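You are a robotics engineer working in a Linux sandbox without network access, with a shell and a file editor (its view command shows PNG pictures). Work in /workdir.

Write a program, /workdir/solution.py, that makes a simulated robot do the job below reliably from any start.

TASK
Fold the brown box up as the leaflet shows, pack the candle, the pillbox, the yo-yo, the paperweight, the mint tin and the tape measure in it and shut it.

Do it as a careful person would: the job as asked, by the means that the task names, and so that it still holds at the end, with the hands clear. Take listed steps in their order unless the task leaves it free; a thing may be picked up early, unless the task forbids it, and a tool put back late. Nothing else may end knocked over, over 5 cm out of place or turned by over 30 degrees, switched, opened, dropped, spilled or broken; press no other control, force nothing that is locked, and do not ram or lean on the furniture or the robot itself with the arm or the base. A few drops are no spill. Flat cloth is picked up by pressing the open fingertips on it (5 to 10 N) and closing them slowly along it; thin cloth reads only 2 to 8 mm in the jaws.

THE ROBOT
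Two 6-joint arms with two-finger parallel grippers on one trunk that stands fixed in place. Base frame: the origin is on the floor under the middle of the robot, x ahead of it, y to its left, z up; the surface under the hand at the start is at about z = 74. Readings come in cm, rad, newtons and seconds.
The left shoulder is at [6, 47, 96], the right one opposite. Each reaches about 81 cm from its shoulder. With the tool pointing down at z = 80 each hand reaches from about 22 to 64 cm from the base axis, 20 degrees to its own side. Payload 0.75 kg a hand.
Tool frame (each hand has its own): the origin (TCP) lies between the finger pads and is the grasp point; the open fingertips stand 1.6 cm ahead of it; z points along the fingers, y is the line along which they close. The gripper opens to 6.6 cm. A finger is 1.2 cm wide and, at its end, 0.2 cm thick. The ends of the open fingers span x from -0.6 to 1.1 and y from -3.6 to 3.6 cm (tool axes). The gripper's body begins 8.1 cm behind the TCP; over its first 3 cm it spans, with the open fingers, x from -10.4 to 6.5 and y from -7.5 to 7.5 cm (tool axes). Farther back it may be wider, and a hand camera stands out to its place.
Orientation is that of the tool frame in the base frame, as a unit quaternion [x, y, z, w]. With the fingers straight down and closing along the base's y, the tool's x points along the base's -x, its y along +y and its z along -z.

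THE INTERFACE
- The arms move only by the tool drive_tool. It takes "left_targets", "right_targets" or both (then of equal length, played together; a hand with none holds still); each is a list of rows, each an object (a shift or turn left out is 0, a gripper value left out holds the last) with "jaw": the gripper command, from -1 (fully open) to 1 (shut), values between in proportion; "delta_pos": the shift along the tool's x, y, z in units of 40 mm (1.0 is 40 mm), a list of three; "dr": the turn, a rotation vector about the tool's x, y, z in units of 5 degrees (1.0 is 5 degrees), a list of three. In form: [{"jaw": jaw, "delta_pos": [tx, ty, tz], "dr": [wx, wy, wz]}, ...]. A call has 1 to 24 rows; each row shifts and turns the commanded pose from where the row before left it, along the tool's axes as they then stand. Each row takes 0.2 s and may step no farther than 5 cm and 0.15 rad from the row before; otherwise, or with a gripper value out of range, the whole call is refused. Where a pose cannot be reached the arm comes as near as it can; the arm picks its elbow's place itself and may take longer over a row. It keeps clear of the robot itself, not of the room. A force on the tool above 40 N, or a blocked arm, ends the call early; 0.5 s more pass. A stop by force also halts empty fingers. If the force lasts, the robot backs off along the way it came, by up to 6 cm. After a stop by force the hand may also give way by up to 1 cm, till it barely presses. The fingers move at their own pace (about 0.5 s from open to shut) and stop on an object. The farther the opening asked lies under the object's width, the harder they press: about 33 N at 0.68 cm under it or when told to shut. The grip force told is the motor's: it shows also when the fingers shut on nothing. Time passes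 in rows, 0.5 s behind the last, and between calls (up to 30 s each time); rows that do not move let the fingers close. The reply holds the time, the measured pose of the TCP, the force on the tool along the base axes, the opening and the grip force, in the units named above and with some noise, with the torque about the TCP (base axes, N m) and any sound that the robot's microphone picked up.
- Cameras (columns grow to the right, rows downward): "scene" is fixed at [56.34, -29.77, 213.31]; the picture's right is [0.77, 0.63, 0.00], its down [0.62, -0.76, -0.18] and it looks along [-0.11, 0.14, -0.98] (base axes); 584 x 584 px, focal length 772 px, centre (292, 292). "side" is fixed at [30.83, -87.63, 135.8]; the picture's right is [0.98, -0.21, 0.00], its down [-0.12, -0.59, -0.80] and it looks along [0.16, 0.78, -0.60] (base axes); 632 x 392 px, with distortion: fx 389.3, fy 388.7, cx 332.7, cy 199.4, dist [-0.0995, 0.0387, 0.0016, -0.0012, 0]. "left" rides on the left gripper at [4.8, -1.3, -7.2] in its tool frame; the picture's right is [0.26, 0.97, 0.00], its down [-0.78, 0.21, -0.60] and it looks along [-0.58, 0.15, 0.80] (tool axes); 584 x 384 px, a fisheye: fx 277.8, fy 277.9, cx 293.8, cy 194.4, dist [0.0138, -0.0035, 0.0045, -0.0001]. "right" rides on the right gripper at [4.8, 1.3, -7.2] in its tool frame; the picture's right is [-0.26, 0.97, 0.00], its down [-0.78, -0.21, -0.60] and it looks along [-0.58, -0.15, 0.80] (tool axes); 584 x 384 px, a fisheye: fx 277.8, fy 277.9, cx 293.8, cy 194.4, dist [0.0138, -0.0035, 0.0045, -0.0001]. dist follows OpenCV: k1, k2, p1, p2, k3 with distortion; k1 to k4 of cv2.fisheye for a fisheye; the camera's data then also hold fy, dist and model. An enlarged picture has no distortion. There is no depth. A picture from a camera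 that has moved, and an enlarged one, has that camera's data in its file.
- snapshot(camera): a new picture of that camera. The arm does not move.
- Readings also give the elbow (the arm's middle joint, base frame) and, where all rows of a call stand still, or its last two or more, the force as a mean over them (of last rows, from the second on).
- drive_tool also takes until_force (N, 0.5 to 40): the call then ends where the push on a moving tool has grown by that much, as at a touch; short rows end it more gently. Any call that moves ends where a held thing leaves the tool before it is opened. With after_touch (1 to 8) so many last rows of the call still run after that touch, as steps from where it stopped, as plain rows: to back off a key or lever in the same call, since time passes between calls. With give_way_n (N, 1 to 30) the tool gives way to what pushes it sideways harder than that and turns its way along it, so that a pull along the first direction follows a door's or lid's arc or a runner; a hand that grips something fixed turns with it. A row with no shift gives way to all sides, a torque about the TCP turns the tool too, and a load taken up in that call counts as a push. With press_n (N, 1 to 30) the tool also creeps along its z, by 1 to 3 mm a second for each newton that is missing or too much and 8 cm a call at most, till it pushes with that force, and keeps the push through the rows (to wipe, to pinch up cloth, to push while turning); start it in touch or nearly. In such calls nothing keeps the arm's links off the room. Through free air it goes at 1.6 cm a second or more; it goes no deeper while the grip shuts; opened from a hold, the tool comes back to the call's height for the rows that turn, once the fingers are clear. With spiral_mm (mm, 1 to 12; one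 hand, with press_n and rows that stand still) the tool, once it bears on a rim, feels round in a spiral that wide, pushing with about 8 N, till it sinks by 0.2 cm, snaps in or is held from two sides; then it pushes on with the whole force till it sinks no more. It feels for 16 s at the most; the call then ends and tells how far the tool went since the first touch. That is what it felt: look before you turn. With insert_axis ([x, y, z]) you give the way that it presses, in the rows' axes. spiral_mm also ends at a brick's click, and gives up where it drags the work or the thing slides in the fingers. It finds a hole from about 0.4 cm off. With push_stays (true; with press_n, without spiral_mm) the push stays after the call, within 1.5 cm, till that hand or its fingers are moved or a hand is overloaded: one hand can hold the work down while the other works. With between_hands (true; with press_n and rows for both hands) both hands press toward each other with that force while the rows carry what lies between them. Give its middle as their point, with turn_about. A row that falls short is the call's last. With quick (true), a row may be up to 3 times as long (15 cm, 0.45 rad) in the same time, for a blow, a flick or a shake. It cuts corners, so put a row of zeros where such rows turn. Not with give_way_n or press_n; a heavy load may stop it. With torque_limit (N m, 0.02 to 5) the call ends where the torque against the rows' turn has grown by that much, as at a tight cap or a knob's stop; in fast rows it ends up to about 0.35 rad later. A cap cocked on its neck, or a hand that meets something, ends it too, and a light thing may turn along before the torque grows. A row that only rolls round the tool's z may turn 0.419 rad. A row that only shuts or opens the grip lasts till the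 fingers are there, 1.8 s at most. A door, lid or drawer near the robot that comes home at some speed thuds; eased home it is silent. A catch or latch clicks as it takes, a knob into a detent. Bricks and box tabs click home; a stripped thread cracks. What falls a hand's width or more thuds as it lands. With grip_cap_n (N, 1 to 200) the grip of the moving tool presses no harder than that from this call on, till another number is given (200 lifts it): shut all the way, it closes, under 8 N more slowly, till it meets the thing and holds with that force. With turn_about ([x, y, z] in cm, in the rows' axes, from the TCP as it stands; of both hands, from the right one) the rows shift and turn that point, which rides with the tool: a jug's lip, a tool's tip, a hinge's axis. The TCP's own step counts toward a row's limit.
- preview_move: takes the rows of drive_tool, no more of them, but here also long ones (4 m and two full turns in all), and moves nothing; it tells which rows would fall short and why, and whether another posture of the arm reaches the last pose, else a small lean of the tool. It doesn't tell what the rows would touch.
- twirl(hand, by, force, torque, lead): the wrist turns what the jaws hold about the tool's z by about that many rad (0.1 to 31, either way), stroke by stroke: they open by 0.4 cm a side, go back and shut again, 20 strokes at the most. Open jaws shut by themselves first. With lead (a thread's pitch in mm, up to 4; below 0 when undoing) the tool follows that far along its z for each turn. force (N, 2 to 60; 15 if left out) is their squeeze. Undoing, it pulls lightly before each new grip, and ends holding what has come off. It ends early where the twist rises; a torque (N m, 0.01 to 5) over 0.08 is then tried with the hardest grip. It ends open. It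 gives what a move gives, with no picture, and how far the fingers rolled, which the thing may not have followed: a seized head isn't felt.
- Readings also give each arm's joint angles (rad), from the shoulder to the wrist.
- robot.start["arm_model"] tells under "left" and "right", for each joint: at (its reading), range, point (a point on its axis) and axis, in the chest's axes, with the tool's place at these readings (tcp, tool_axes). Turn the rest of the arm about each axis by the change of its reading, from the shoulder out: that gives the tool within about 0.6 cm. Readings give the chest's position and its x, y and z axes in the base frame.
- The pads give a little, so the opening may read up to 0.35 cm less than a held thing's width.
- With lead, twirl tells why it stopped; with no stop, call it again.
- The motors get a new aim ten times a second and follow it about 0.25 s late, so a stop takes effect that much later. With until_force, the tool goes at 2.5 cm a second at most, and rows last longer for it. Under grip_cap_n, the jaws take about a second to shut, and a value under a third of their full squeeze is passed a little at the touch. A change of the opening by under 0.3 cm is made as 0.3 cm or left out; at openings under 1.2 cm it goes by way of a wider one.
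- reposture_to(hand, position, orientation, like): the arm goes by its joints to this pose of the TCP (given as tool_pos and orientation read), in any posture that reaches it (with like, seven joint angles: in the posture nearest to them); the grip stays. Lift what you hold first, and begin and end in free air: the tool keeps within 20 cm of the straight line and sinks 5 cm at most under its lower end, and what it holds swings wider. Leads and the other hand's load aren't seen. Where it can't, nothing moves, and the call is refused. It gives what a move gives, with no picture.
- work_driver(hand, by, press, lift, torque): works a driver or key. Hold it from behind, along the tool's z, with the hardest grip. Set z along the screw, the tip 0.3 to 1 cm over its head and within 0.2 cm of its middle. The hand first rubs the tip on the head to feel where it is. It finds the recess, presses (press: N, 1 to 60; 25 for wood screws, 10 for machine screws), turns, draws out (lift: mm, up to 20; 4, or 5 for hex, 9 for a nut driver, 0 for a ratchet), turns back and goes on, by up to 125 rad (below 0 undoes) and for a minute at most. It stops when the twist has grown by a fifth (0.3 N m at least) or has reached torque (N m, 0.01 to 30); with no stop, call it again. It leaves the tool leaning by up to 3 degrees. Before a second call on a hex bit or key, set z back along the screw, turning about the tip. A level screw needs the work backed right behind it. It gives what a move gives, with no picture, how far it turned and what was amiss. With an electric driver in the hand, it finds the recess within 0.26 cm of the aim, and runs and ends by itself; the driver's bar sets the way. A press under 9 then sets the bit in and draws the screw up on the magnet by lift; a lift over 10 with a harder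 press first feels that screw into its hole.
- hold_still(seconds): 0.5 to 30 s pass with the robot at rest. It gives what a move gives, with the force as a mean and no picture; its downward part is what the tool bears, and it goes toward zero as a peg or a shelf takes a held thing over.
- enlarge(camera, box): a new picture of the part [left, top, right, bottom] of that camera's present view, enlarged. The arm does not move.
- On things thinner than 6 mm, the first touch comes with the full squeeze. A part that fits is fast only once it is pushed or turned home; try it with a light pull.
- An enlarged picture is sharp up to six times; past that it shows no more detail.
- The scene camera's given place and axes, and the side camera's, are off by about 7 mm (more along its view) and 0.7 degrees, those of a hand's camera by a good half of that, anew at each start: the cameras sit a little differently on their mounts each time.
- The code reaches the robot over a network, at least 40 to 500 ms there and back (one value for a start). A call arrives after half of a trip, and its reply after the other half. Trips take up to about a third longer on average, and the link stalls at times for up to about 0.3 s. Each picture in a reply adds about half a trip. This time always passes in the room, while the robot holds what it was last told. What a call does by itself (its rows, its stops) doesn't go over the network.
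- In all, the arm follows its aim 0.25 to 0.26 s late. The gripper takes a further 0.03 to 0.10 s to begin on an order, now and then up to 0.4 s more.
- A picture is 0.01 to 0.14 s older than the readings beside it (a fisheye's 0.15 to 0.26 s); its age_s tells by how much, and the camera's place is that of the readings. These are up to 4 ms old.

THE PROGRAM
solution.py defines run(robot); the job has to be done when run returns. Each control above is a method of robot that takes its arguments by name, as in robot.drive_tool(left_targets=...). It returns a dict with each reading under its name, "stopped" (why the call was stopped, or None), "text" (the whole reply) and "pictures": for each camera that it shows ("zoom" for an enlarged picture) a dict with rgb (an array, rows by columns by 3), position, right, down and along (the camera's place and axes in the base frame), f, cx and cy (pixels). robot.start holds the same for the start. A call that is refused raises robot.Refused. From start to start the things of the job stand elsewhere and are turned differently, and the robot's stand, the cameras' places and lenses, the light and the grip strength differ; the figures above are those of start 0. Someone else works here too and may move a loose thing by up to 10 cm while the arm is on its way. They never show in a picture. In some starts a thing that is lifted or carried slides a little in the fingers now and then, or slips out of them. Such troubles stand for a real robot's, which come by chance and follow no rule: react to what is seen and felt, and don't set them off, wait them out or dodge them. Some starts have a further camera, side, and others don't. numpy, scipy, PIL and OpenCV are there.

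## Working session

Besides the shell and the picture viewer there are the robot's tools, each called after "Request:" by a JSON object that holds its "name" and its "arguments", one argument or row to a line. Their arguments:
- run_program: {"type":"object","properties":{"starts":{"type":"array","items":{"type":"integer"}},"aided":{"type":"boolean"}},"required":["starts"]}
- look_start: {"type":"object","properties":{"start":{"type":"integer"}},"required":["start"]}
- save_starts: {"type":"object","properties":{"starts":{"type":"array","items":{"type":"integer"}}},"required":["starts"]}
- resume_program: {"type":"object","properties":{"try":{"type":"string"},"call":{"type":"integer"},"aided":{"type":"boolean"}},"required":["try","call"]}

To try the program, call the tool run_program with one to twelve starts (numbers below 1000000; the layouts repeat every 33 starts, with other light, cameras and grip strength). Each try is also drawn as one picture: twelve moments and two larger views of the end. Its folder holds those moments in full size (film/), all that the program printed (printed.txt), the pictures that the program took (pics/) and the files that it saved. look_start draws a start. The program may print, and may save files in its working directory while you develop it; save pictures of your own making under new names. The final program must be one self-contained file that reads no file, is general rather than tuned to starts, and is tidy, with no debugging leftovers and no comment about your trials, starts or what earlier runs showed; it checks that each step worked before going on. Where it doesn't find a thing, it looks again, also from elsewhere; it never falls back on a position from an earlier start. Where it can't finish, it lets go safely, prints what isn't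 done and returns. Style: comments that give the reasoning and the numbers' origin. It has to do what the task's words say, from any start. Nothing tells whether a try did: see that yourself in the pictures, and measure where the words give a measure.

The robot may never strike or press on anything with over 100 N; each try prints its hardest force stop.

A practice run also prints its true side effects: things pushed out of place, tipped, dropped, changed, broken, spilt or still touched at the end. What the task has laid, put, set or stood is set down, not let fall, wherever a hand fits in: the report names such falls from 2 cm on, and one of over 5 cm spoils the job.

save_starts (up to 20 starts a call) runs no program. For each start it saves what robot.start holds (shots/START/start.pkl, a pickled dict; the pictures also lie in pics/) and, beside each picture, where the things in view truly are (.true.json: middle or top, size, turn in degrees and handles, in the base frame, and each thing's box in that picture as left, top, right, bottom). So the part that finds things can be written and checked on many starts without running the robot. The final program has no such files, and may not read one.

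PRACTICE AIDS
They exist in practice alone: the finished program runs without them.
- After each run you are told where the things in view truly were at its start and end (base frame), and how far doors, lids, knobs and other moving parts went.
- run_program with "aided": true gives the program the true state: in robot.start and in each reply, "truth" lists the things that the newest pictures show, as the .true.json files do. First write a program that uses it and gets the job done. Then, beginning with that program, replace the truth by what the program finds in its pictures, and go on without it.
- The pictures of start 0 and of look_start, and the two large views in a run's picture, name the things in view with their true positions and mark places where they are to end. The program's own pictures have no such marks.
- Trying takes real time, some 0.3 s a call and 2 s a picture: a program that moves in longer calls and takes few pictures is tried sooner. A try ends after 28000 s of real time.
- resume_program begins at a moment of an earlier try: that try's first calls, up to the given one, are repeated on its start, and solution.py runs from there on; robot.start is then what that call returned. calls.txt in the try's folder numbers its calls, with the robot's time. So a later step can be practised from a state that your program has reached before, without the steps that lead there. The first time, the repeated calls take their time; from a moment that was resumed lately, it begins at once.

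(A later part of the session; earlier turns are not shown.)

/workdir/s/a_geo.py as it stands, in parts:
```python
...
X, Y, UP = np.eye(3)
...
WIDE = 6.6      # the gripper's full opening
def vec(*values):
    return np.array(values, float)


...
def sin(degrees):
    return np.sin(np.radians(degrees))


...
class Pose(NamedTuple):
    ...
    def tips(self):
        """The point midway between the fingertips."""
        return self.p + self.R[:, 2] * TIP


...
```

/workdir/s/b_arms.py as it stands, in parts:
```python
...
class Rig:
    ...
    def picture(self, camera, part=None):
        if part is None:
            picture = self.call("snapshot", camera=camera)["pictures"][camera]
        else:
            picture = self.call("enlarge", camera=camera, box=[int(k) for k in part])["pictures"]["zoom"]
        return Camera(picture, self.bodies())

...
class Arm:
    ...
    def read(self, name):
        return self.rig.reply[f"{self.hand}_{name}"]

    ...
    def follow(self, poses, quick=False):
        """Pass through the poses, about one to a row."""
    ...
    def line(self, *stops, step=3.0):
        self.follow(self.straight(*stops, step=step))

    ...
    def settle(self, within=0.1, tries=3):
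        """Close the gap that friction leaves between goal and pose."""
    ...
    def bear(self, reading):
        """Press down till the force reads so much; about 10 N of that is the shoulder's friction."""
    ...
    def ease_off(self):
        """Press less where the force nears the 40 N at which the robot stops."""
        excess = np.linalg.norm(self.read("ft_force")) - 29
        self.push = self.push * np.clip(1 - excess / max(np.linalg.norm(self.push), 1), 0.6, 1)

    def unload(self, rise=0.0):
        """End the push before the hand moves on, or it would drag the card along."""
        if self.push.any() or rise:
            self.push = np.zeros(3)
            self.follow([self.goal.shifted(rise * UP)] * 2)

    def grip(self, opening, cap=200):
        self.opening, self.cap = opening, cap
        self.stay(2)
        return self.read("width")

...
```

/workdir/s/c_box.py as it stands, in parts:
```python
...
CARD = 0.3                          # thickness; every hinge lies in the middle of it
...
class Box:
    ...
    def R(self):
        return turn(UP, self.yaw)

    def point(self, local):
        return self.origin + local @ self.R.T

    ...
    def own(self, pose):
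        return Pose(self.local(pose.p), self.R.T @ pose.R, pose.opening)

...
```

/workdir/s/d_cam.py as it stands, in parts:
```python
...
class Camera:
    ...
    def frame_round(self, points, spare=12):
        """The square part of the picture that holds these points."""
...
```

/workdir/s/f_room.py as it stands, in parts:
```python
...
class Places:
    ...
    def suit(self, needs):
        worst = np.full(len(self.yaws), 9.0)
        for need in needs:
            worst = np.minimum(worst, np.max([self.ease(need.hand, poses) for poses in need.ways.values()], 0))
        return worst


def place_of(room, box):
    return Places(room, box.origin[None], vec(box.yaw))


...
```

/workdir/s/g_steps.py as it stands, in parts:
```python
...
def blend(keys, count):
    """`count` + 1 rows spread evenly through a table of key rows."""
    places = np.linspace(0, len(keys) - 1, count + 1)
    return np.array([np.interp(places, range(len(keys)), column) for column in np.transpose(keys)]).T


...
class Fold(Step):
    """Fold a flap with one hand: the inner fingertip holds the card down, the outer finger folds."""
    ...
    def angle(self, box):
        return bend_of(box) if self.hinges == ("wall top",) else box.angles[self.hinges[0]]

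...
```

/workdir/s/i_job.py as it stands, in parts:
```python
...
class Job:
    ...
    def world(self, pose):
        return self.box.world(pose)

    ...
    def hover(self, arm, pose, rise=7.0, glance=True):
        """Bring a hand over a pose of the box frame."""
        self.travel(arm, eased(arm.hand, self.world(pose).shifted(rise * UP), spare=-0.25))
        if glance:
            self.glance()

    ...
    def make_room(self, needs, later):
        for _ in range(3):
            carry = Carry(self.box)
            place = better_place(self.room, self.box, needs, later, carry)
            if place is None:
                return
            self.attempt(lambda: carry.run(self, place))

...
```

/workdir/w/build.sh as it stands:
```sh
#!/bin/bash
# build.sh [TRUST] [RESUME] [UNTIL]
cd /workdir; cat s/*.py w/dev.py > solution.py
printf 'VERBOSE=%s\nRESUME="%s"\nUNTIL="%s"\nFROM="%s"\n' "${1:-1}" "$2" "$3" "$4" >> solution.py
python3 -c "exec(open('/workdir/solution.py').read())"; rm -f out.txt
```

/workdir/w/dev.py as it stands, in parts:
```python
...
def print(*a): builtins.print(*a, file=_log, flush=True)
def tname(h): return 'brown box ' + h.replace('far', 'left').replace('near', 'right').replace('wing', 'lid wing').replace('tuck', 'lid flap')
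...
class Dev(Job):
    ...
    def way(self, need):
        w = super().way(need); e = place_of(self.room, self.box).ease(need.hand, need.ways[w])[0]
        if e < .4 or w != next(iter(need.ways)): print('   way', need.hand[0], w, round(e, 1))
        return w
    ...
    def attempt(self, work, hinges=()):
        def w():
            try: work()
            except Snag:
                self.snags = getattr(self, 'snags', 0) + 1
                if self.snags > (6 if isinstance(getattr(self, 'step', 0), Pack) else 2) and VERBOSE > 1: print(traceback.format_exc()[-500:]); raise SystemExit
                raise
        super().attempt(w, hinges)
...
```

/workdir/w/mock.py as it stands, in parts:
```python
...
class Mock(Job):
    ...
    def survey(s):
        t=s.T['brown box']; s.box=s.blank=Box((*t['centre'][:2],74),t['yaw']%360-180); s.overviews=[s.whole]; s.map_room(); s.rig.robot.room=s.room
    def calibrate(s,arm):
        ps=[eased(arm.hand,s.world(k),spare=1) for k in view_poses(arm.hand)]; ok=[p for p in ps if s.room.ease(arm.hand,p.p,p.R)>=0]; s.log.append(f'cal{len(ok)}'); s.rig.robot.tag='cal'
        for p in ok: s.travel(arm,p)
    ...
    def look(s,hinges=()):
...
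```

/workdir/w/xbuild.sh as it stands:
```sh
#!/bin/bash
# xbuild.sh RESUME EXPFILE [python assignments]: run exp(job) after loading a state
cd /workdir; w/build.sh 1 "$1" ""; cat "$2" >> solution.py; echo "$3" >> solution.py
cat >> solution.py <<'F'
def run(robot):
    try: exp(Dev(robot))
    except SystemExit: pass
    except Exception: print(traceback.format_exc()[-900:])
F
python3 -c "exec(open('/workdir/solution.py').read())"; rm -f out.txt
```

```bash
cd /workdir; cat > w/x2.py <<'E'
def tru(job, h):
    job.rig.picture('scene', job.whole.frame_round(job.box.point(np.array([[-16,-34,0],[16,19,0.],[-16,19,0],[16,-34,0]]))))
    t = job.rig.truth.get(tname(h)); return (t['now'] if tname(h) in job.rig.newest else -99)
def trial(job, name, skim, dip):
    self = Fold(name, 78, 66, 155); arm = job.right
    job.make_room([self.lifting], [])
    sign, lean, top = job.way(self.lifting)
    if place_of(job.room, job.box).suit([self.lifting])[0] < -.3: return
    width = min(self.flap.length + 2.1, WIDE)
    def pose(roll, gap=width, opening=None, rise=0.0):
        inset = (width + gap) / 2 - self.flap.length - .45
        return job.world(self.pose(inset, roll, gap, sign, lean, opening, rise + max(-sin(roll) * gap - CARD, 0)))
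    def th():
        here = arm.pose(); return here.tips[2] + sign * here.R[2, 1] * width * vec(-0.5, 0.5)
    job.hover(arm, job.box.own(pose(1, opening=width)))
    arm.line(pose(1, rise=0.6)); arm.settle(); arm.push = -5 * UP; arm.line(pose(1), step=0.4); arm.bear(24)
    card = th()[0]; arm.follow(pose(r) for r in (-1, -4, -6, -6)); level, roll = th()[1] - card, -6
    for _ in range(2):
        roll += np.degrees((level + skim - np.diff(th())[0]) / width); arm.follow([pose(roll)] * 2)
    held = arm.grip(0, cap=10); o = f'T {name} sign{sign} lean{lean} skim{skim} dip{dip} lev{level:.2f} got{np.diff(th())[0]-level:.2f} held {held}:'
    for k, part in enumerate(np.split(np.linspace(roll, top, 10)[1:], 3)):
        arm.ease_off(); arm.follow(pose(r, held) for r in [roll - dip] * 2 * (k == 0 and dip > 0) + list(part)); o += f' {arm.read("width")}'
        if arm.read('width') < 3: break
    arm.unload(rise=.5); arm.follow(job.world(self.pose(0, r, gap, sign, lean, gap, 0.6)) for r, gap in blend([(part[-1], held), (10, WIDE)], 4)[1:])
    job.look((name,)); print(o, '->', tru(job, name), 'seen', self.angle(job.box))
def exp(job):
    job.step = None; job.survey(); job.calibrate(job.right); job.look()
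    k0 = int(abs(job.box.yaw) * 7)
    for k, name in enumerate(('tuck', 'near wing', 'far wing', 'wall top', 'near side', 'far side')):
        job.attempt(lambda: trial(job, name, *[(0, 0), (0.04, 2)][(k + k0) % 2]))
E
w/xbuild.sh "" w/x2.py
```

```text
(no output)
```

Request:
{"name": "run_program", "arguments": {
  "starts": [9,17,2,7,13,16],
  "aided": true
}}

```text
start 9: the program ran to its end; ended at 285 s after 198 calls; force stops 0; side effects: none; picture: runs/075_start9/film.png
truly, at the start (base frame, cm): brown box middle [41.6, -8.2, 74.1], turned 150.0 degrees; candle middle [41.6, 26.7, 76.2], turned -88.0 degrees; brown box inside top [41.5, -8.3, 74.3], turned 150.0 degrees; pillbox middle [42.0, 17.7, 75.8], turned -88.0 degrees; yo-yo middle [50.6, 27.0, 76.2], turned -88.0 degrees; paperweight middle [51.0, 18.0, 75.9], turned -88.0 degrees; mint tin middle [59.6, 27.3, 75.7], turned -88.0 degrees; tape measure middle [59.7, 18.3, 75.7], turned -88.0 degrees; brown box right side middle [30.9, -1.9, 74.1], turned to 0.0 degrees (shut 90.0, open 0.0); brown box right back ear middle [25.4, -11.3, 74.1], turned to 0.0 degrees (shut 90.0, open 0.0); brown box right front ear middle [36.6, 7.7, 74.1], turned to -0.0 degrees (shut 90.0, open 0.0); brown box back wall middle [36.0, -17.6, 74.1], turned to -0.0 degrees (shut 90.0, open 0.0); brown box front wall middle [47.1, 1.2, 74.1], turned to -0.0 degrees (shut 90.0, open 0.0); brown box wall top middle [48.4, 3.4, 74.1], turned to -0.0 degrees (shut 90.0, open 0.0); brown box right lid wing middle [20.8, -21.0, 74.1], turned to 0.0 degrees (shut 90.0, open 0.0); brown box inner wall middle [49.7, 5.6, 74.1], turned to 0.0 degrees (shut 90.0, open 0.0)
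truly, at the end (base frame, cm): brown box middle [41.7, -25.0, 74.2], turned 159.0 degrees; candle middle [41.7, 26.8, 76.2], turned -88.0 degrees; brown box inside top [41.6, -25.1, 74.3], turned 159.0 degrees; pillbox middle [42.0, 17.8, 75.8], turned -88.0 degrees; yo-yo middle [50.7, 27.1, 76.2], turned -88.0 degrees; paperweight middle [51.0, 18.1, 75.9], turned -88.0 degrees; mint tin middle [59.7, 27.4, 75.7], turned -88.0 degrees; tape measure middle [59.8, 18.4, 75.7], turned -88.0 degrees; brown box lid flap middle [30.7, -54.0, 75.1], turned to 30.1 degrees (shut 90.0, open 0.0); brown box left lid wing middle [44.8, -49.2, 74.2], turned to 0.4 degrees (shut 90.0, open 0.0); brown box lid middle [34.2, -44.9, 74.1], turned to 0.0 degrees (shut 90.0, open 0.0); brown box left back ear middle [49.4, -39.5, 74.2], turned to 0.1 degrees (shut 90.0, open 0.0); brown box right lid wing middle [23.3, -41.2, 74.2], turned to 0.0 degrees (shut 90.0, open 0.0); brown box back wall middle [37.8, -35.2, 74.1], turned to -0.0 degrees (shut 90.0, open 0.0); yellow t-shirt middle [62.1, -63.1, 77.8], its own corners (two of the hem, then the upper outer ends) [[52.5, -66.3, 74.7], [61.7, -66.6, 74.5], [69.0, -70.3, 74.8], [58.7, -53.6, 74.5]], the middle of its top edge [71.6, -59.1, 75.5], 23% lying open; t-shirt basket middle [62.3, -62.0, 77.5], turned -90.0 degrees
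truly, parts that move: brown box right side turns from 90 (shut) to 0 (open) degrees: 0 at the start, 0 to 0 on the way, 0 at the end; brown box right back ear turns from 90 (shut) to 0 (open) degrees: 0 at the start, 0 to 0 on the way, 0 at the end; brown box right front ear turns from 90 (shut) to 0 (open) degrees: -0 at the start, -0 to 0.1 on the way, 0.1 at the end; brown box back wall turns from 90 (shut) to 0 (open) degrees: -0 at the start, -0 to -0 on the way, -0 at the end; brown box front wall turns from 90 (shut) to 0 (open) degrees: -0 at the start, -0.1 to 0.1 on the way, 0 at the end; brown box wall top turns from 90 (shut) to 0 (open) degrees: -0 at the start, -0 to 19.5 on the way, 4.8 at the end; brown box right lid wing turns from 90 (shut) to 0 (open) degrees: 0 at the start, 0 to 0 on the way, 0 at the end; brown box inner wall turns from 90 (shut) to 0 (open) degrees: 0 at the start, 0 to 31.6 on the way, 10.5 at the end

start 17: the program ran to its end; ended at 347 s after 214 calls; force stops 0; side effects: none; picture: runs/075_start17/film.png
truly, at the start (base frame, cm): brown box middle [44.5, -6.4, 74.1], turned 171.0 degrees; candle middle [41.1, 40.5, 76.2], turned 176.0 degrees; brown box inside top [44.4, -6.5, 74.3], turned 171.0 degrees; pillbox middle [32.1, 41.1, 75.8], turned 176.0 degrees; yo-yo middle [40.5, 31.5, 76.2], turned 176.0 degrees; paperweight middle [31.6, 32.1, 75.9], turned 176.0 degrees; mint tin middle [40.0, 22.5, 75.7], turned 176.0 degrees; tape measure middle [31.0, 23.3, 75.7], turned 176.0 degrees; brown box right front ear middle [33.9, 6.6, 74.1], turned to -0.0 degrees (shut 90.0, open 0.0); brown box right side middle [32.2, -4.5, 74.1], turned to 0.0 degrees (shut 90.0, open 0.0); brown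 box front wall middle [46.1, 4.4, 74.1], turned to -0.0 degrees (shut 90.0, open 0.0); brown box wall top middle [46.5, 7.0, 74.1], turned to -0.0 degrees (shut 90.0, open 0.0); brown box inner wall middle [46.9, 9.5, 74.1], turned to 0.0 degrees (shut 90.0, open 0.0); blue kit board middle [36.1, 31.8, 74.4], turned 176.0 degrees; brown box right back ear middle [30.6, -15.2, 74.1], turned to 0.0 degrees (shut 90.0, open 0.0); brown box back wall middle [42.8, -17.2, 74.1], turned to -0.0 degrees (shut 90.0, open 0.0)
truly, at the end (base frame, cm): brown box middle [38.2, -20.4, 74.2], turned 172.0 degrees; candle middle [41.1, 40.5, 76.2], turned 176.0 degrees; brown box inside top [38.2, -20.5, 74.3], turned 172.0 degrees; pillbox middle [32.1, 41.1, 75.8], turned 176.0 degrees; yo-yo middle [40.5, 31.5, 76.2], turned 176.0 degrees; paperweight middle [31.6, 32.1, 75.9], turned 176.0 degrees; mint tin middle [40.0, 22.5, 75.7], turned 176.0 degrees; tape measure middle [31.0, 23.3, 75.7], turned 176.0 degrees; brown box lid flap middle [34.1, -51.4, 74.2], turned to 0.7 degrees (shut 90.0, open 0.0); brown box lid middle [35.4, -41.5, 74.1], turned to 0.0 degrees (shut 90.0, open 0.0); brown box left lid wing middle [46.7, -43.3, 74.3], turned to 4.6 degrees (shut 90.0, open 0.0); brown box right lid wing middle [24.0, -40.3, 74.2], turned to 0.1 degrees (shut 90.0, open 0.0); brown box back wall middle [36.8, -31.2, 74.1], turned to -0.0 degrees (shut 90.0, open 0.0); brown box left back ear middle [48.9, -32.7, 75.1], turned to 0.0 degrees (shut 90.0, open 0.0); blue kit board middle [36.1, 31.8, 74.4], turned 176.0 degrees; brown box right back ear middle [24.5, -29.5, 74.2], turned to 0.0 degrees (shut 90.0, open 0.0)
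truly, parts that move: brown box right front ear turns from 90 (shut) to 0 (open) degrees: -0 at the start, -0 to -0 on the way, 0 at the end; brown box right side turns from 90 (shut) to 0 (open) degrees: 0 at the start, 0 to 0.5 on the way, 0.5 at the end; brown box front wall turns from 90 (shut) to 0 (open) degrees: -0 at the start, -0.1 to 0.2 on the way, 0 at the end; brown box wall top turns from 90 (shut) to 0 (open) degrees: -0 at the start, -0 to 34.4 on the way, 13 at the end; brown box inner wall turns from 90 (shut) to 0 (open) degrees: 0 at the start, -0.9 to 13.4 on the way, -0.9 at the end; brown box right back ear turns from 90 (shut) to 0 (open) degrees: 0 at the start, 0 to 0 on the way, 0 at the end; brown box back wall turns from 90 (shut) to 0 (open) degrees: -0 at the start, -0 to -0 on the way, -0 at the end; brown box lid turns from 90 (shut) to 0 (open) degrees: 0 at the start, 0 to 0 on the way, 0 at the end

start 2: the program ran to its end; ended at 336 s after 214 calls; force stops 0; side effects: none; picture: runs/075_start2/film.png
truly, at the start (base frame, cm): brown box middle [44.5, -8.4, 74.1], turned 170.0 degrees; candle middle [66.8, 22.5, 76.2], turned 96.0 degrees; brown box inside top [44.4, -8.6, 74.3], turned 170.0 degrees; pillbox middle [65.9, 31.4, 75.8], turned 96.0 degrees; yo-yo middle [57.9, 21.5, 76.2], turned 96.0 degrees; paperweight middle [56.9, 30.5, 75.9], turned 96.0 degrees; mint tin middle [48.9, 20.6, 75.7], turned 96.0 degrees; tape measure middle [48.2, 29.5, 75.7], turned 96.0 degrees; brown box right side middle [32.2, -6.3, 74.1], turned to 0.0 degrees (shut 90.0, open 0.0); brown box right front ear middle [34.1, 4.7, 74.1], turned to -0.0 degrees (shut 90.0, open 0.0); brown box right back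 ear middle [30.5, -17.1, 74.1], turned to 0.0 degrees (shut 90.0, open 0.0); brown box front wall middle [46.3, 2.4, 74.1], turned to -0.0 degrees (shut 90.0, open 0.0); brown box back wall middle [42.7, -19.2, 74.1], turned to -0.0 degrees (shut 90.0, open 0.0); brown box wall top middle [46.7, 4.9, 74.1], turned to -0.0 degrees (shut 90.0, open 0.0); brown box inner wall middle [47.1, 7.4, 74.1], turned to 0.0 degrees (shut 90.0, open 0.0); brown box right lid wing middle [29.6, -27.8, 74.1], turned to 0.0 degrees (shut 90.0, open 0.0)
truly, at the end (base frame, cm): brown box middle [40.3, -19.4, 74.2], turned 171.0 degrees; candle middle [66.8, 22.5, 76.2], turned 96.0 degrees; brown box inside top [40.3, -19.6, 74.3], turned 171.0 degrees; pillbox middle [65.9, 31.4, 75.8], turned 96.0 degrees; yo-yo middle [57.9, 21.5, 76.2], turned 96.0 degrees; paperweight middle [56.9, 30.5, 75.9], turned 96.0 degrees; mint tin middle [48.9, 20.6, 75.7], turned 96.0 degrees; tape measure middle [48.2, 29.5, 75.7], turned 96.0 degrees; brown box lid flap middle [35.6, -50.2, 75.0], turned to 27.0 degrees (shut 90.0, open 0.0); brown box lid middle [37.1, -40.5, 74.1], turned to -0.0 degrees (shut 90.0, open 0.0); brown box left lid wing middle [48.3, -42.5, 74.2], turned to 0.3 degrees (shut 90.0, open 0.0); brown box right lid wing middle [25.7, -39.1, 74.2], turned to 0.1 degrees (shut 90.0, open 0.0); yellow t-shirt middle [62.1, -63.1, 77.8], its own corners (two of the hem, then the upper outer ends) [[52.5, -66.3, 74.7], [61.7, -66.6, 74.5], [69.0, -70.3, 74.8], [58.7, -53.6, 74.5]], the middle of its top edge [71.6, -59.1, 75.5], 23% lying open; t-shirt basket middle [62.3, -62.0, 77.5], turned -90.0 degrees; brown box back wall middle [38.6, -30.2, 74.2], turned to -0.0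 degrees (shut 90.0, open 0.0); brown box left back ear middle [50.9, -32.0, 74.2], turned to 0.0 degrees (shut 90.0, open 0.0)
truly, parts that move: brown box right side turns from 90 (shut) to 0 (open) degrees: 0 at the start, 0 to 64.8 on the way, 29.4 at the end; brown box right front ear turns from 90 (shut) to 0 (open) degrees: -0 at the start, -0 to -0 on the way, 0 at the end; brown box right back ear turns from 90 (shut) to 0 (open) degrees: 0 at the start, 0 to 0 on the way, 0 at the end; brown box front wall turns from 90 (shut) to 0 (open) degrees: -0 at the start, -0.1 to 0.2 on the way, 0 at the end; brown box back wall turns from 90 (shut) to 0 (open) degrees: -0 at the start, -0 to -0 on the way, -0 at the end; brown box wall top turns from 90 (shut) to 0 (open) degrees: -0 at the start, -0 to 22.5 on the way, 6.4 at the end; brown box inner wall turns from 90 (shut) to 0 (open) degrees: 0 at the start, 0 to 27.3 on the way, 7.7 at the end; brown box right lid wing turns from 90 (shut) to 0 (open) degrees: 0 at the start, 0 to 0.4 on the way, 0.1 at the end

start 7: the program ran to its end; ended at 317 s after 226 calls; force stops 0; side effects: none; picture: runs/075_start7/film.png
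truly, at the start (base frame, cm): brown box middle [39.7, -10.1, 74.1], turned 170.0 degrees; candle middle [35.0, 25.9, 76.2], turned -92.0 degrees; brown box inside top [39.6, -10.2, 74.3], turned 170.0 degrees; pillbox middle [34.6, 16.9, 75.8], turned -92.0 degrees; yo-yo middle [44.0, 25.5, 76.2], turned -92.0 degrees; paperweight middle [43.6, 16.5, 75.9], turned -92.0 degrees; mint tin middle [53.0, 25.1, 75.7], turned -92.0 degrees; tape measure middle [52.3, 16.1, 75.7], turned -92.0 degrees; blue kit board middle [43.8, 21.0, 74.4], turned -92.0 degrees; brown box right side middle [27.4, -8.0, 74.1], turned to 0.0 degrees (shut 90.0, open 0.0); brown box right front ear middle [29.3, 3.1, 74.1], turned to -0.0 degrees (shut 90.0, open 0.0); towel basket middle [63.5, 49.0, 77.5], turned -90.0 degrees; dishtowel middle [66.2, 47.7, 76.5], its own corners [[66.6, 60.6, 74.5], [59.3, 46.8, 74.7], [72.2, 36.1, 74.5], [72.6, 49.0, 76.1]], 22% lying open; brown box front wall middle [41.5, 0.7, 74.1], turned to -0.0 degrees (shut 90.0, open 0.0); brown box wall top middle [41.9, 3.3, 74.1], turned to -0.0 degrees (shut 90.0, open 0.0); brown box right back ear middle [25.6, -18.7, 74.1], turned to 0.0 degrees (shut 90.0, open 0.0)
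truly, at the end (base frame, cm): brown box middle [42.0, -21.9, 74.2], turned 168.0 degrees; candle middle [35.0, 25.9, 76.2], turned -92.0 degrees; brown box inside top [41.9, -22.0, 74.3], turned 168.0 degrees; pillbox middle [34.6, 16.9, 75.8], turned -92.0 degrees; yo-yo middle [44.0, 25.5, 76.2], turned -92.0 degrees; paperweight middle [43.6, 16.5, 75.9], turned -92.0 degrees; mint tin middle [53.0, 25.1, 75.7], turned -92.0 degrees; tape measure middle [52.3, 16.1, 75.7], turned -92.0 degrees; brown box lid flap middle [35.6, -52.5, 74.2], turned to 0.1 degrees (shut 90.0, open 0.0); brown box lid middle [37.6, -42.8, 74.1], turned to 0.0 degrees (shut 90.0, open 0.0); brown box left lid wing middle [48.8, -45.4, 74.2], turned to 1.3 degrees (shut 90.0, open 0.0); brown box right lid wing middle [26.4, -40.7, 74.2], turned to 0.6 degrees (shut 90.0, open 0.0); brown box back wall middle [39.8, -32.6, 74.2], turned to -0.0 degrees (shut 90.0, open 0.0); brown box left back ear middle [51.7, -35.0, 75.1], turned to 0.0 degrees (shut 90.0, open 0.0); yellow t-shirt middle [62.1, -68.1, 77.8], its own corners (two of the hem, then the upper outer ends) [[52.5, -71.3, 74.7], [61.7, -71.6, 74.5], [69.0, -75.3, 74.8], [58.7, -58.6, 74.5]], the middle of its top edge [71.6, -64.1, 75.5], 23% lying open; blue kit board middle [43.8, 21.0, 74.4], turned -92.0 degrees
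truly, parts that move: brown box right side turns from 90 (shut) to 0 (open) degrees: 0 at the start, 0 to 58.4 on the way, 25.5 at the end; brown box right front ear turns from 90 (shut) to 0 (open) degrees: -0 at the start, -0 to 0.1 on the way, 0.1 at the end; brown box front wall turns from 90 (shut) to 0 (open) degrees: -0 at the start, -0 to 0.2 on the way, 0 at the end; brown box wall top turns from 90 (shut) to 0 (open) degrees: -0 at the start, -0 to 35.6 on the way, 14.6 at the end; brown box right back ear turns from 90 (shut) to 0 (open) degrees: 0 at the start, 0 to 0.2 on the way, 0.2 at the end; brown box left lid wing turns from 90 (shut) to 0 (open) degrees: 0 at the start, 0 to 1.3 on the way, 1.3 at the end; brown box lid flap turns from 90 (shut) to 0 (open) degrees: 0 at the start, 0 to 0.2 on the way, 0.1 at the end; brown box lid turns from 90 (shut) to 0 (open) degrees: 0 at the start, -0.1 to 0 on the way, 0 at the end

start 13: the program ran to its end; ended at 368 s after 227 calls; force stops 0; side effects: none; picture: runs/075_start13/film.png
truly, at the start (base frame, cm): brown box middle [31.6, -13.0, 74.1], turned 179.0 degrees; candle middle [31.6, 25.2, 76.2], turned -98.0 degrees; brown box inside top [31.6, -13.1, 74.3], turned 179.0 degrees; pillbox middle [30.4, 16.2, 75.8], turned -98.0 degrees; yo-yo middle [40.5, 24.0, 76.2], turned -98.0 degrees; paperweight middle [39.3, 15.0, 75.9], turned -98.0 degrees; mint tin middle [49.4, 22.8, 75.7], turned -98.0 degrees; tape measure middle [48.0, 13.9, 75.7], turned -98.0 degrees; brown box front wall middle [31.9, -2.0, 74.1], turned to -0.0 degrees (shut 90.0, open 0.0); brown box wall top middle [31.9, 0.5, 74.1], turned to -0.0 degrees (shut 90.0, open 0.0); brown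 box inner wall middle [32.0, 3.1, 74.1], turned to 0.0 degrees (shut 90.0, open 0.0); brown box left front ear middle [44.3, -2.1, 74.1], turned to -0.0 degrees (shut 90.0, open 0.0); brown box left side middle [44.0, -13.3, 74.1], turned to 0.0 degrees (shut 90.0, open 0.0); brown box right front ear middle [19.5, -1.5, 74.1], turned to -0.0 degrees (shut 90.0, open 0.0); brown box right side middle [19.2, -12.7, 74.1], turned to -0.0 degrees (shut 90.0, open 0.0); brown box back wall middle [31.4, -23.9, 74.1], turned to -0.0 degrees (shut 90.0, open 0.0)
truly, at the end (base frame, cm): brown box middle [40.3, -18.9, 74.2], turned 179.0 degrees; candle middle [31.6, 25.2, 76.2], turned -98.0 degrees; brown box inside top [40.3, -19.1, 74.3], turned 179.0 degrees; pillbox middle [30.4, 16.2, 75.8], turned -98.0 degrees; yo-yo middle [40.5, 24.0, 76.2], turned -98.0 degrees; paperweight middle [39.3, 15.0, 75.9], turned -98.0 degrees; mint tin middle [49.4, 22.8, 75.7], turned -98.0 degrees; tape measure middle [48.0, 13.9, 75.7], turned -98.0 degrees; brown box lid flap middle [39.9, -50.1, 74.7], turned to 17.9 degrees (shut 90.0, open 0.0); brown box lid middle [40.0, -40.2, 74.2], turned to -0.0 degrees (shut 90.0, open 0.0); brown box right lid wing middle [28.8, -40.4, 75.0], turned to 29.7 degrees (shut 90.0, open 0.0); brown box left lid wing middle [51.5, -40.6, 74.2], turned to 0.2 degrees (shut 90.0, open 0.0); brown box back wall middle [40.1, -29.8, 74.2], turned to 0.0 degrees (shut 90.0, open 0.0); brown box right back ear middle [28.0, -29.6, 75.2], turned to 0.0 degrees (shut 90.0, open 0.0); brown box left back ear middle [52.5, -29.9, 74.3], turned to 0.2 degrees (shut 90.0, open 0.0); yellow t-shirt middle [57.2, -68.3, 77.8], its own corners (two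 of the hem, then the upper outer ends) [[47.5, -71.7, 74.7], [56.8, -71.9, 74.5], [64.2, -75.5, 74.8], [53.7, -58.8, 74.5]], the middle of its top edge [66.6, -64.2, 75.5], 23% lying open
truly, parts that move: brown box front wall turns from 90 (shut) to 0 (open) degrees: -0 at the start, -0.1 to 0.2 on the way, 0.1 at the end; brown box wall top turns from 90 (shut) to 0 (open) degrees: -0 at the start, -0 to 35.8 on the way, 13.7 at the end; brown box inner wall turns from 90 (shut) to 0 (open) degrees: 0 at the start, -0.8 to 14.7 on the way, -0.8 at the end; brown box left front ear turns from 90 (shut) to 0 (open) degrees: -0 at the start, -0 to -0 on the way, 0 at the end; brown box left side turns from 90 (shut) to 0 (open) degrees: 0 at the start, 0 to 18.2 on the way, 3.1 at the end; brown box right front ear turns from 90 (shut) to 0 (open) degrees: -0 at the start, -0 to -0 on the way, 0 at the end; brown box right side turns from 90 (shut) to 0 (open) degrees: -0 at the start, -0 to 59 on the way, 27.3 at the end; brown box back wall turns from 90 (shut) to 0 (open) degrees: -0 at the start, -0 to -0 on the way, 0 at the end

start 16: the program ran to its end; ended at 314 s after 230 calls; force stops 0; side effects: none; picture: runs/075_start16/film.png
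truly, at the start (base frame, cm): brown box middle [41.4, -8.8, 74.1], turned 164.0 degrees; candle middle [57.8, 14.8, 76.2], turned 83.0 degrees; brown box inside top [41.4, -8.9, 74.3], turned 164.0 degrees; pillbox middle [59.0, 23.7, 75.8], turned 83.0 degrees; yo-yo middle [48.9, 16.0, 76.2], turned 83.0 degrees; paperweight middle [50.1, 24.9, 75.9], turned 83.0 degrees; mint tin middle [40.0, 17.1, 75.7], turned 83.0 degrees; tape measure middle [41.4, 26.0, 75.7], turned 83.0 degrees; brown box right side middle [29.5, -5.4, 74.1], turned to 0.0 degrees (shut 90.0, open 0.0); brown box right front ear middle [32.5, 5.3, 74.1], turned to -0.0 degrees (shut 90.0, open 0.0); brown box front wall middle [44.4, 1.8, 74.1], turned to -0.0 degrees (shut 90.0, open 0.0); brown box wall top middle [45.1, 4.3, 74.1], turned to -0.0 degrees (shut 90.0, open 0.0); brown box inner wall middle [45.7, 6.7, 74.1], turned to 0.0 degrees (shut 90.0, open 0.0); brown box right back ear middle [26.6, -15.9, 74.1], turned to 0.0 degrees (shut 90.0, open 0.0); brown box back wall middle [38.5, -19.3, 74.1], turned to -0.0 degrees (shut 90.0, open 0.0); brown box left side middle [53.4, -12.1, 74.1], turned to 0.0 degrees (shut 90.0, open 0.0)
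truly, at the end (base frame, cm): brown box middle [42.2, -20.6, 74.2], turned 170.0 degrees; candle middle [57.8, 14.8, 76.2], turned 83.0 degrees; brown box inside top [42.1, -20.8, 74.3], turned 170.0 degrees; pillbox middle [59.0, 23.7, 75.8], turned 83.0 degrees; yo-yo middle [48.9, 16.0, 76.2], turned 83.0 degrees; paperweight middle [50.1, 24.9, 75.9], turned 83.0 degrees; mint tin middle [40.0, 17.1, 75.7], turned 83.0 degrees; tape measure middle [41.4, 26.0, 75.7], turned 83.0 degrees; brown box lid flap middle [36.6, -51.4, 74.4], turned to 8.4 degrees (shut 90.0, open 0.0); brown box lid middle [38.4, -41.6, 74.1], turned to 0.0 degrees (shut 90.0, open 0.0); brown box left lid wing middle [49.6, -43.9, 74.3], turned to 3.4 degrees (shut 90.0, open 0.0); brown box right lid wing middle [27.3, -39.9, 75.0], turned to 29.7 degrees (shut 90.0, open 0.0); brown box back wall middle [40.2, -31.4, 74.2], turned to -0.0 degrees (shut 90.0, open 0.0); brown box left back ear middle [52.4, -33.5, 74.3], turned to 0.0 degrees (shut 90.0, open 0.0); brown box right back ear middle [28.2, -29.1, 74.9], turned to 0.0 degrees (shut 90.0, open 0.0); yellow t-shirt middle [62.1, -68.1, 77.8], its own corners (two of the hem, then the upper outer ends) [[52.5, -71.3, 74.7], [61.7, -71.6, 74.5], [69.0, -75.3, 74.8], [58.7, -58.5, 74.5]], the middle of its top edge [71.6, -64.0, 75.5], 23% lying open
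truly, parts that move: brown box right side turns from 90 (shut) to 0 (open) degrees: 0 at the start, 0 to 36.1 on the way, 19.7 at the end; brown box right front ear turns from 90 (shut) to 0 (open) degrees: -0 at the start, -0 to -0 on the way, 0 at the end; brown box front wall turns from 90 (shut) to 0 (open) degrees: -0 at the start, -0.1 to 0.1 on the way, 0 at the end; brown box wall top turns from 90 (shut) to 0 (open) degrees: -0 at the start, -0 to 43.1 on the way, 16.5 at the end; brown box inner wall turns from 90 (shut) to 0 (open) degrees: 0 at the start, -0.5 to 14.7 on the way, -0.5 at the end; brown box right back ear turns from 90 (shut) to 0 (open) degrees: 0 at the start, 0 to 0 on the way, 0 at the end; brown box back wall turns from 90 (shut) to 0 (open) degrees: -0 at the start, -0 to -0 on the way, -0 at the end; brown box left side turns from 90 (shut) to 0 (open) degrees: 0 at the start, 0 to 2.7 on the way, 2.7 at the end
```

```bash
cd /workdir; for d in runs/075*; do grep -h -e "^T " -e Error -e Stopped $d/out.txt | sed "s/^/${d:14} /"; done | sort -k7,7 -k3,4 | cut -c1-150
```

```text
13 T tuck sign-1 lean0 skim0 dip0 lev-0.32 got-0.01 held 5.07: 4.96 4.33 1.7 -> 17.9 seen 27
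2 T tuck sign-1 lean0 skim0 dip0 lev-0.31 got-0.00 held 5.07: 4.92 4.48 4.07 -> 27.0 seen 24
9 T tuck sign-1 lean-10 skim0 dip0 lev-0.27 got0.01 held 5.07: 4.93 4.65 4.21 -> 30.1 seen 24
16 T tuck sign-1 lean0 skim0.04 dip2 lev-0.27 got0.02 held 5.27: 4.58 2.19 -> 8.4 seen 21
17 T tuck sign-1 lean0 skim0.04 dip2 lev-0.29 got0.06 held 5.24: 3.1 0.68 -> 0.7 seen 3
7 T tuck sign-1 lean0 skim0.04 dip2 lev-0.29 got0.04 held 5.04: 3.14 1.28 -> 0.0 seen 12
16 T far side sign-1 lean0 skim0 dip0 lev-0.26 got-0.03 held 6.23: 4.71 2.83 -> -99 seen 0
17 T far side sign-1 lean0 skim0 dip0 lev-0.28 got-0.02 held 5.83: 5.71 5.46 3.13 -> -99 seen 12
7 T far side sign-1 lean0 skim0 dip0 lev-0.32 got-0.01 held 5.72: 5.6 5.36 3.3 -> -99 seen 16
13 T far wing sign-1 lean-10 skim0 dip0 lev-0.21 got-0.04 held 5.22: 3.66 1.37 -> 0.2 seen 0
2 T far wing sign-1 lean0 skim0 dip0 lev-0.27 got-0.02 held 5.18: 3.7 1.63 -> 0.3 seen 0
9 T far wing sign-1 lean0 skim0 dip0 lev-0.26 got-0.01 held 5.47: 3.13 0.85 -> 0.4 seen 0
13 T near side sign1 lean0 skim0 dip0 lev-0.32 got-0.04 held 5.66: 5.55 5.33 4.92 -> -99 seen 24
2 T near side sign1 lean10 skim0 dip0 lev-0.65 got-0.01 held 5.85: 5.74 5.44 4.96 -> -99 seen 28.5
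9 T near side sign1 lean0 skim0 dip0 lev-0.30 got-0.02 held 5.97: 3.51 0.74 -> -99 seen 6
16 T near wing sign1 lean10 skim0 dip0 lev-0.27 got-0.01 held 5.17: 5.04 4.76 4.28 -> 29.7 seen 28.5
17 T near wing sign1 lean0 skim0 dip0 lev-0.25 got0.03 held 5.67: 3.94 1.74 -> 0.1 seen 6
7 T near wing sign1 lean0 skim0 dip0 lev-0.25 got-0.01 held 5.3: 3.58 1.74 -> 0.6 seen 4.5
16 T wall top sign1 lean0 skim0 dip0 lev-0.32 got0.03 held 6.05: 5.96 5.75 5.22 -> -99 seen 16.5
17 T wall top sign1 lean0 skim0 dip0 lev-0.26 got-0.02 held 6.08: 5.97 5.42 4.63 -> -99 seen 7.5
7 T wall top sign1 lean0 skim0 dip0 lev-0.28 got-0.01 held 6.22: 6.08 5.64 4.62 -> -99 seen 3.0
13 T far side sign-1 lean0 skim0.04 dip2 lev-0.29 got-0.00 held 5.7: 5.0 2.52 -> -99 seen 3
2 T far side sign-1 lean0 skim0.04 dip2 lev-0.29 got0.02 held 6.1: 4.81 2.11 -> -99 seen 0
9 T far side sign-1 lean0 skim0.04 dip2 lev-0.25 got-0.00 held 6.2: 3.58 0.0 -> -99 seen 0
16 T far wing sign-1 lean0 skim0.04 dip2 lev-0.23 got0.01 held 5.5: 4.53 2.28 -> 3.4 seen 0
17 T far wing sign-1 lean0 skim0.04 dip2 lev-0.26 got0.01 held 5.12: 4.59 0.92 -> 4.6 seen 0
7 T far wing sign-1 lean0 skim0.04 dip2 lev-0.29 got-0.01 held 4.92: 2.78 -> 1.3 seen 0
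16 T near side sign1 lean10 skim0.04 dip2 lev-0.27 got-0.00 held 5.77: 5.17 5.01 2.51 -> -99 seen 21
17 T near side sign1 lean10 skim0.04 dip2 lev-0.68 got0.07 held 6.53: 5.67 3.33 1.22 -> -99 seen 3
7 T near side sign1 lean0 skim0.04 dip2 lev-0.25 got0.04 held 6.12: 5.52 5.3 4.96 -> -99 seen 22.5
13 T near wing sign1 lean10 skim0.04 dip2 lev-0.27 got0.03 held 5.4: 4.88 4.62 3.92 -> 29.8 seen 28.5
2 T near wing sign1 lean0 skim0.04 dip2 lev-0.29 got0.06 held 5.14: 4.03 1.89 -> 0.1 seen -6
13 T wall top sign1 lean0 skim0.04 dip2 lev-0.27 got-0.00 held 6.1: 5.37 5.22 4.66 -> -99 seen 12.0
2 T wall top sign1 lean0 skim0.04 dip2 lev-0.33 got0.03 held 6.18: 5.4 4.77 4.51 -> -99 seen 7.5
9 T wall top sign1 lean0 skim0.04 dip2 lev-0.30 got0.02 held 5.9: 5.03 4.58 4.49 -> -99 seen 6.0
```

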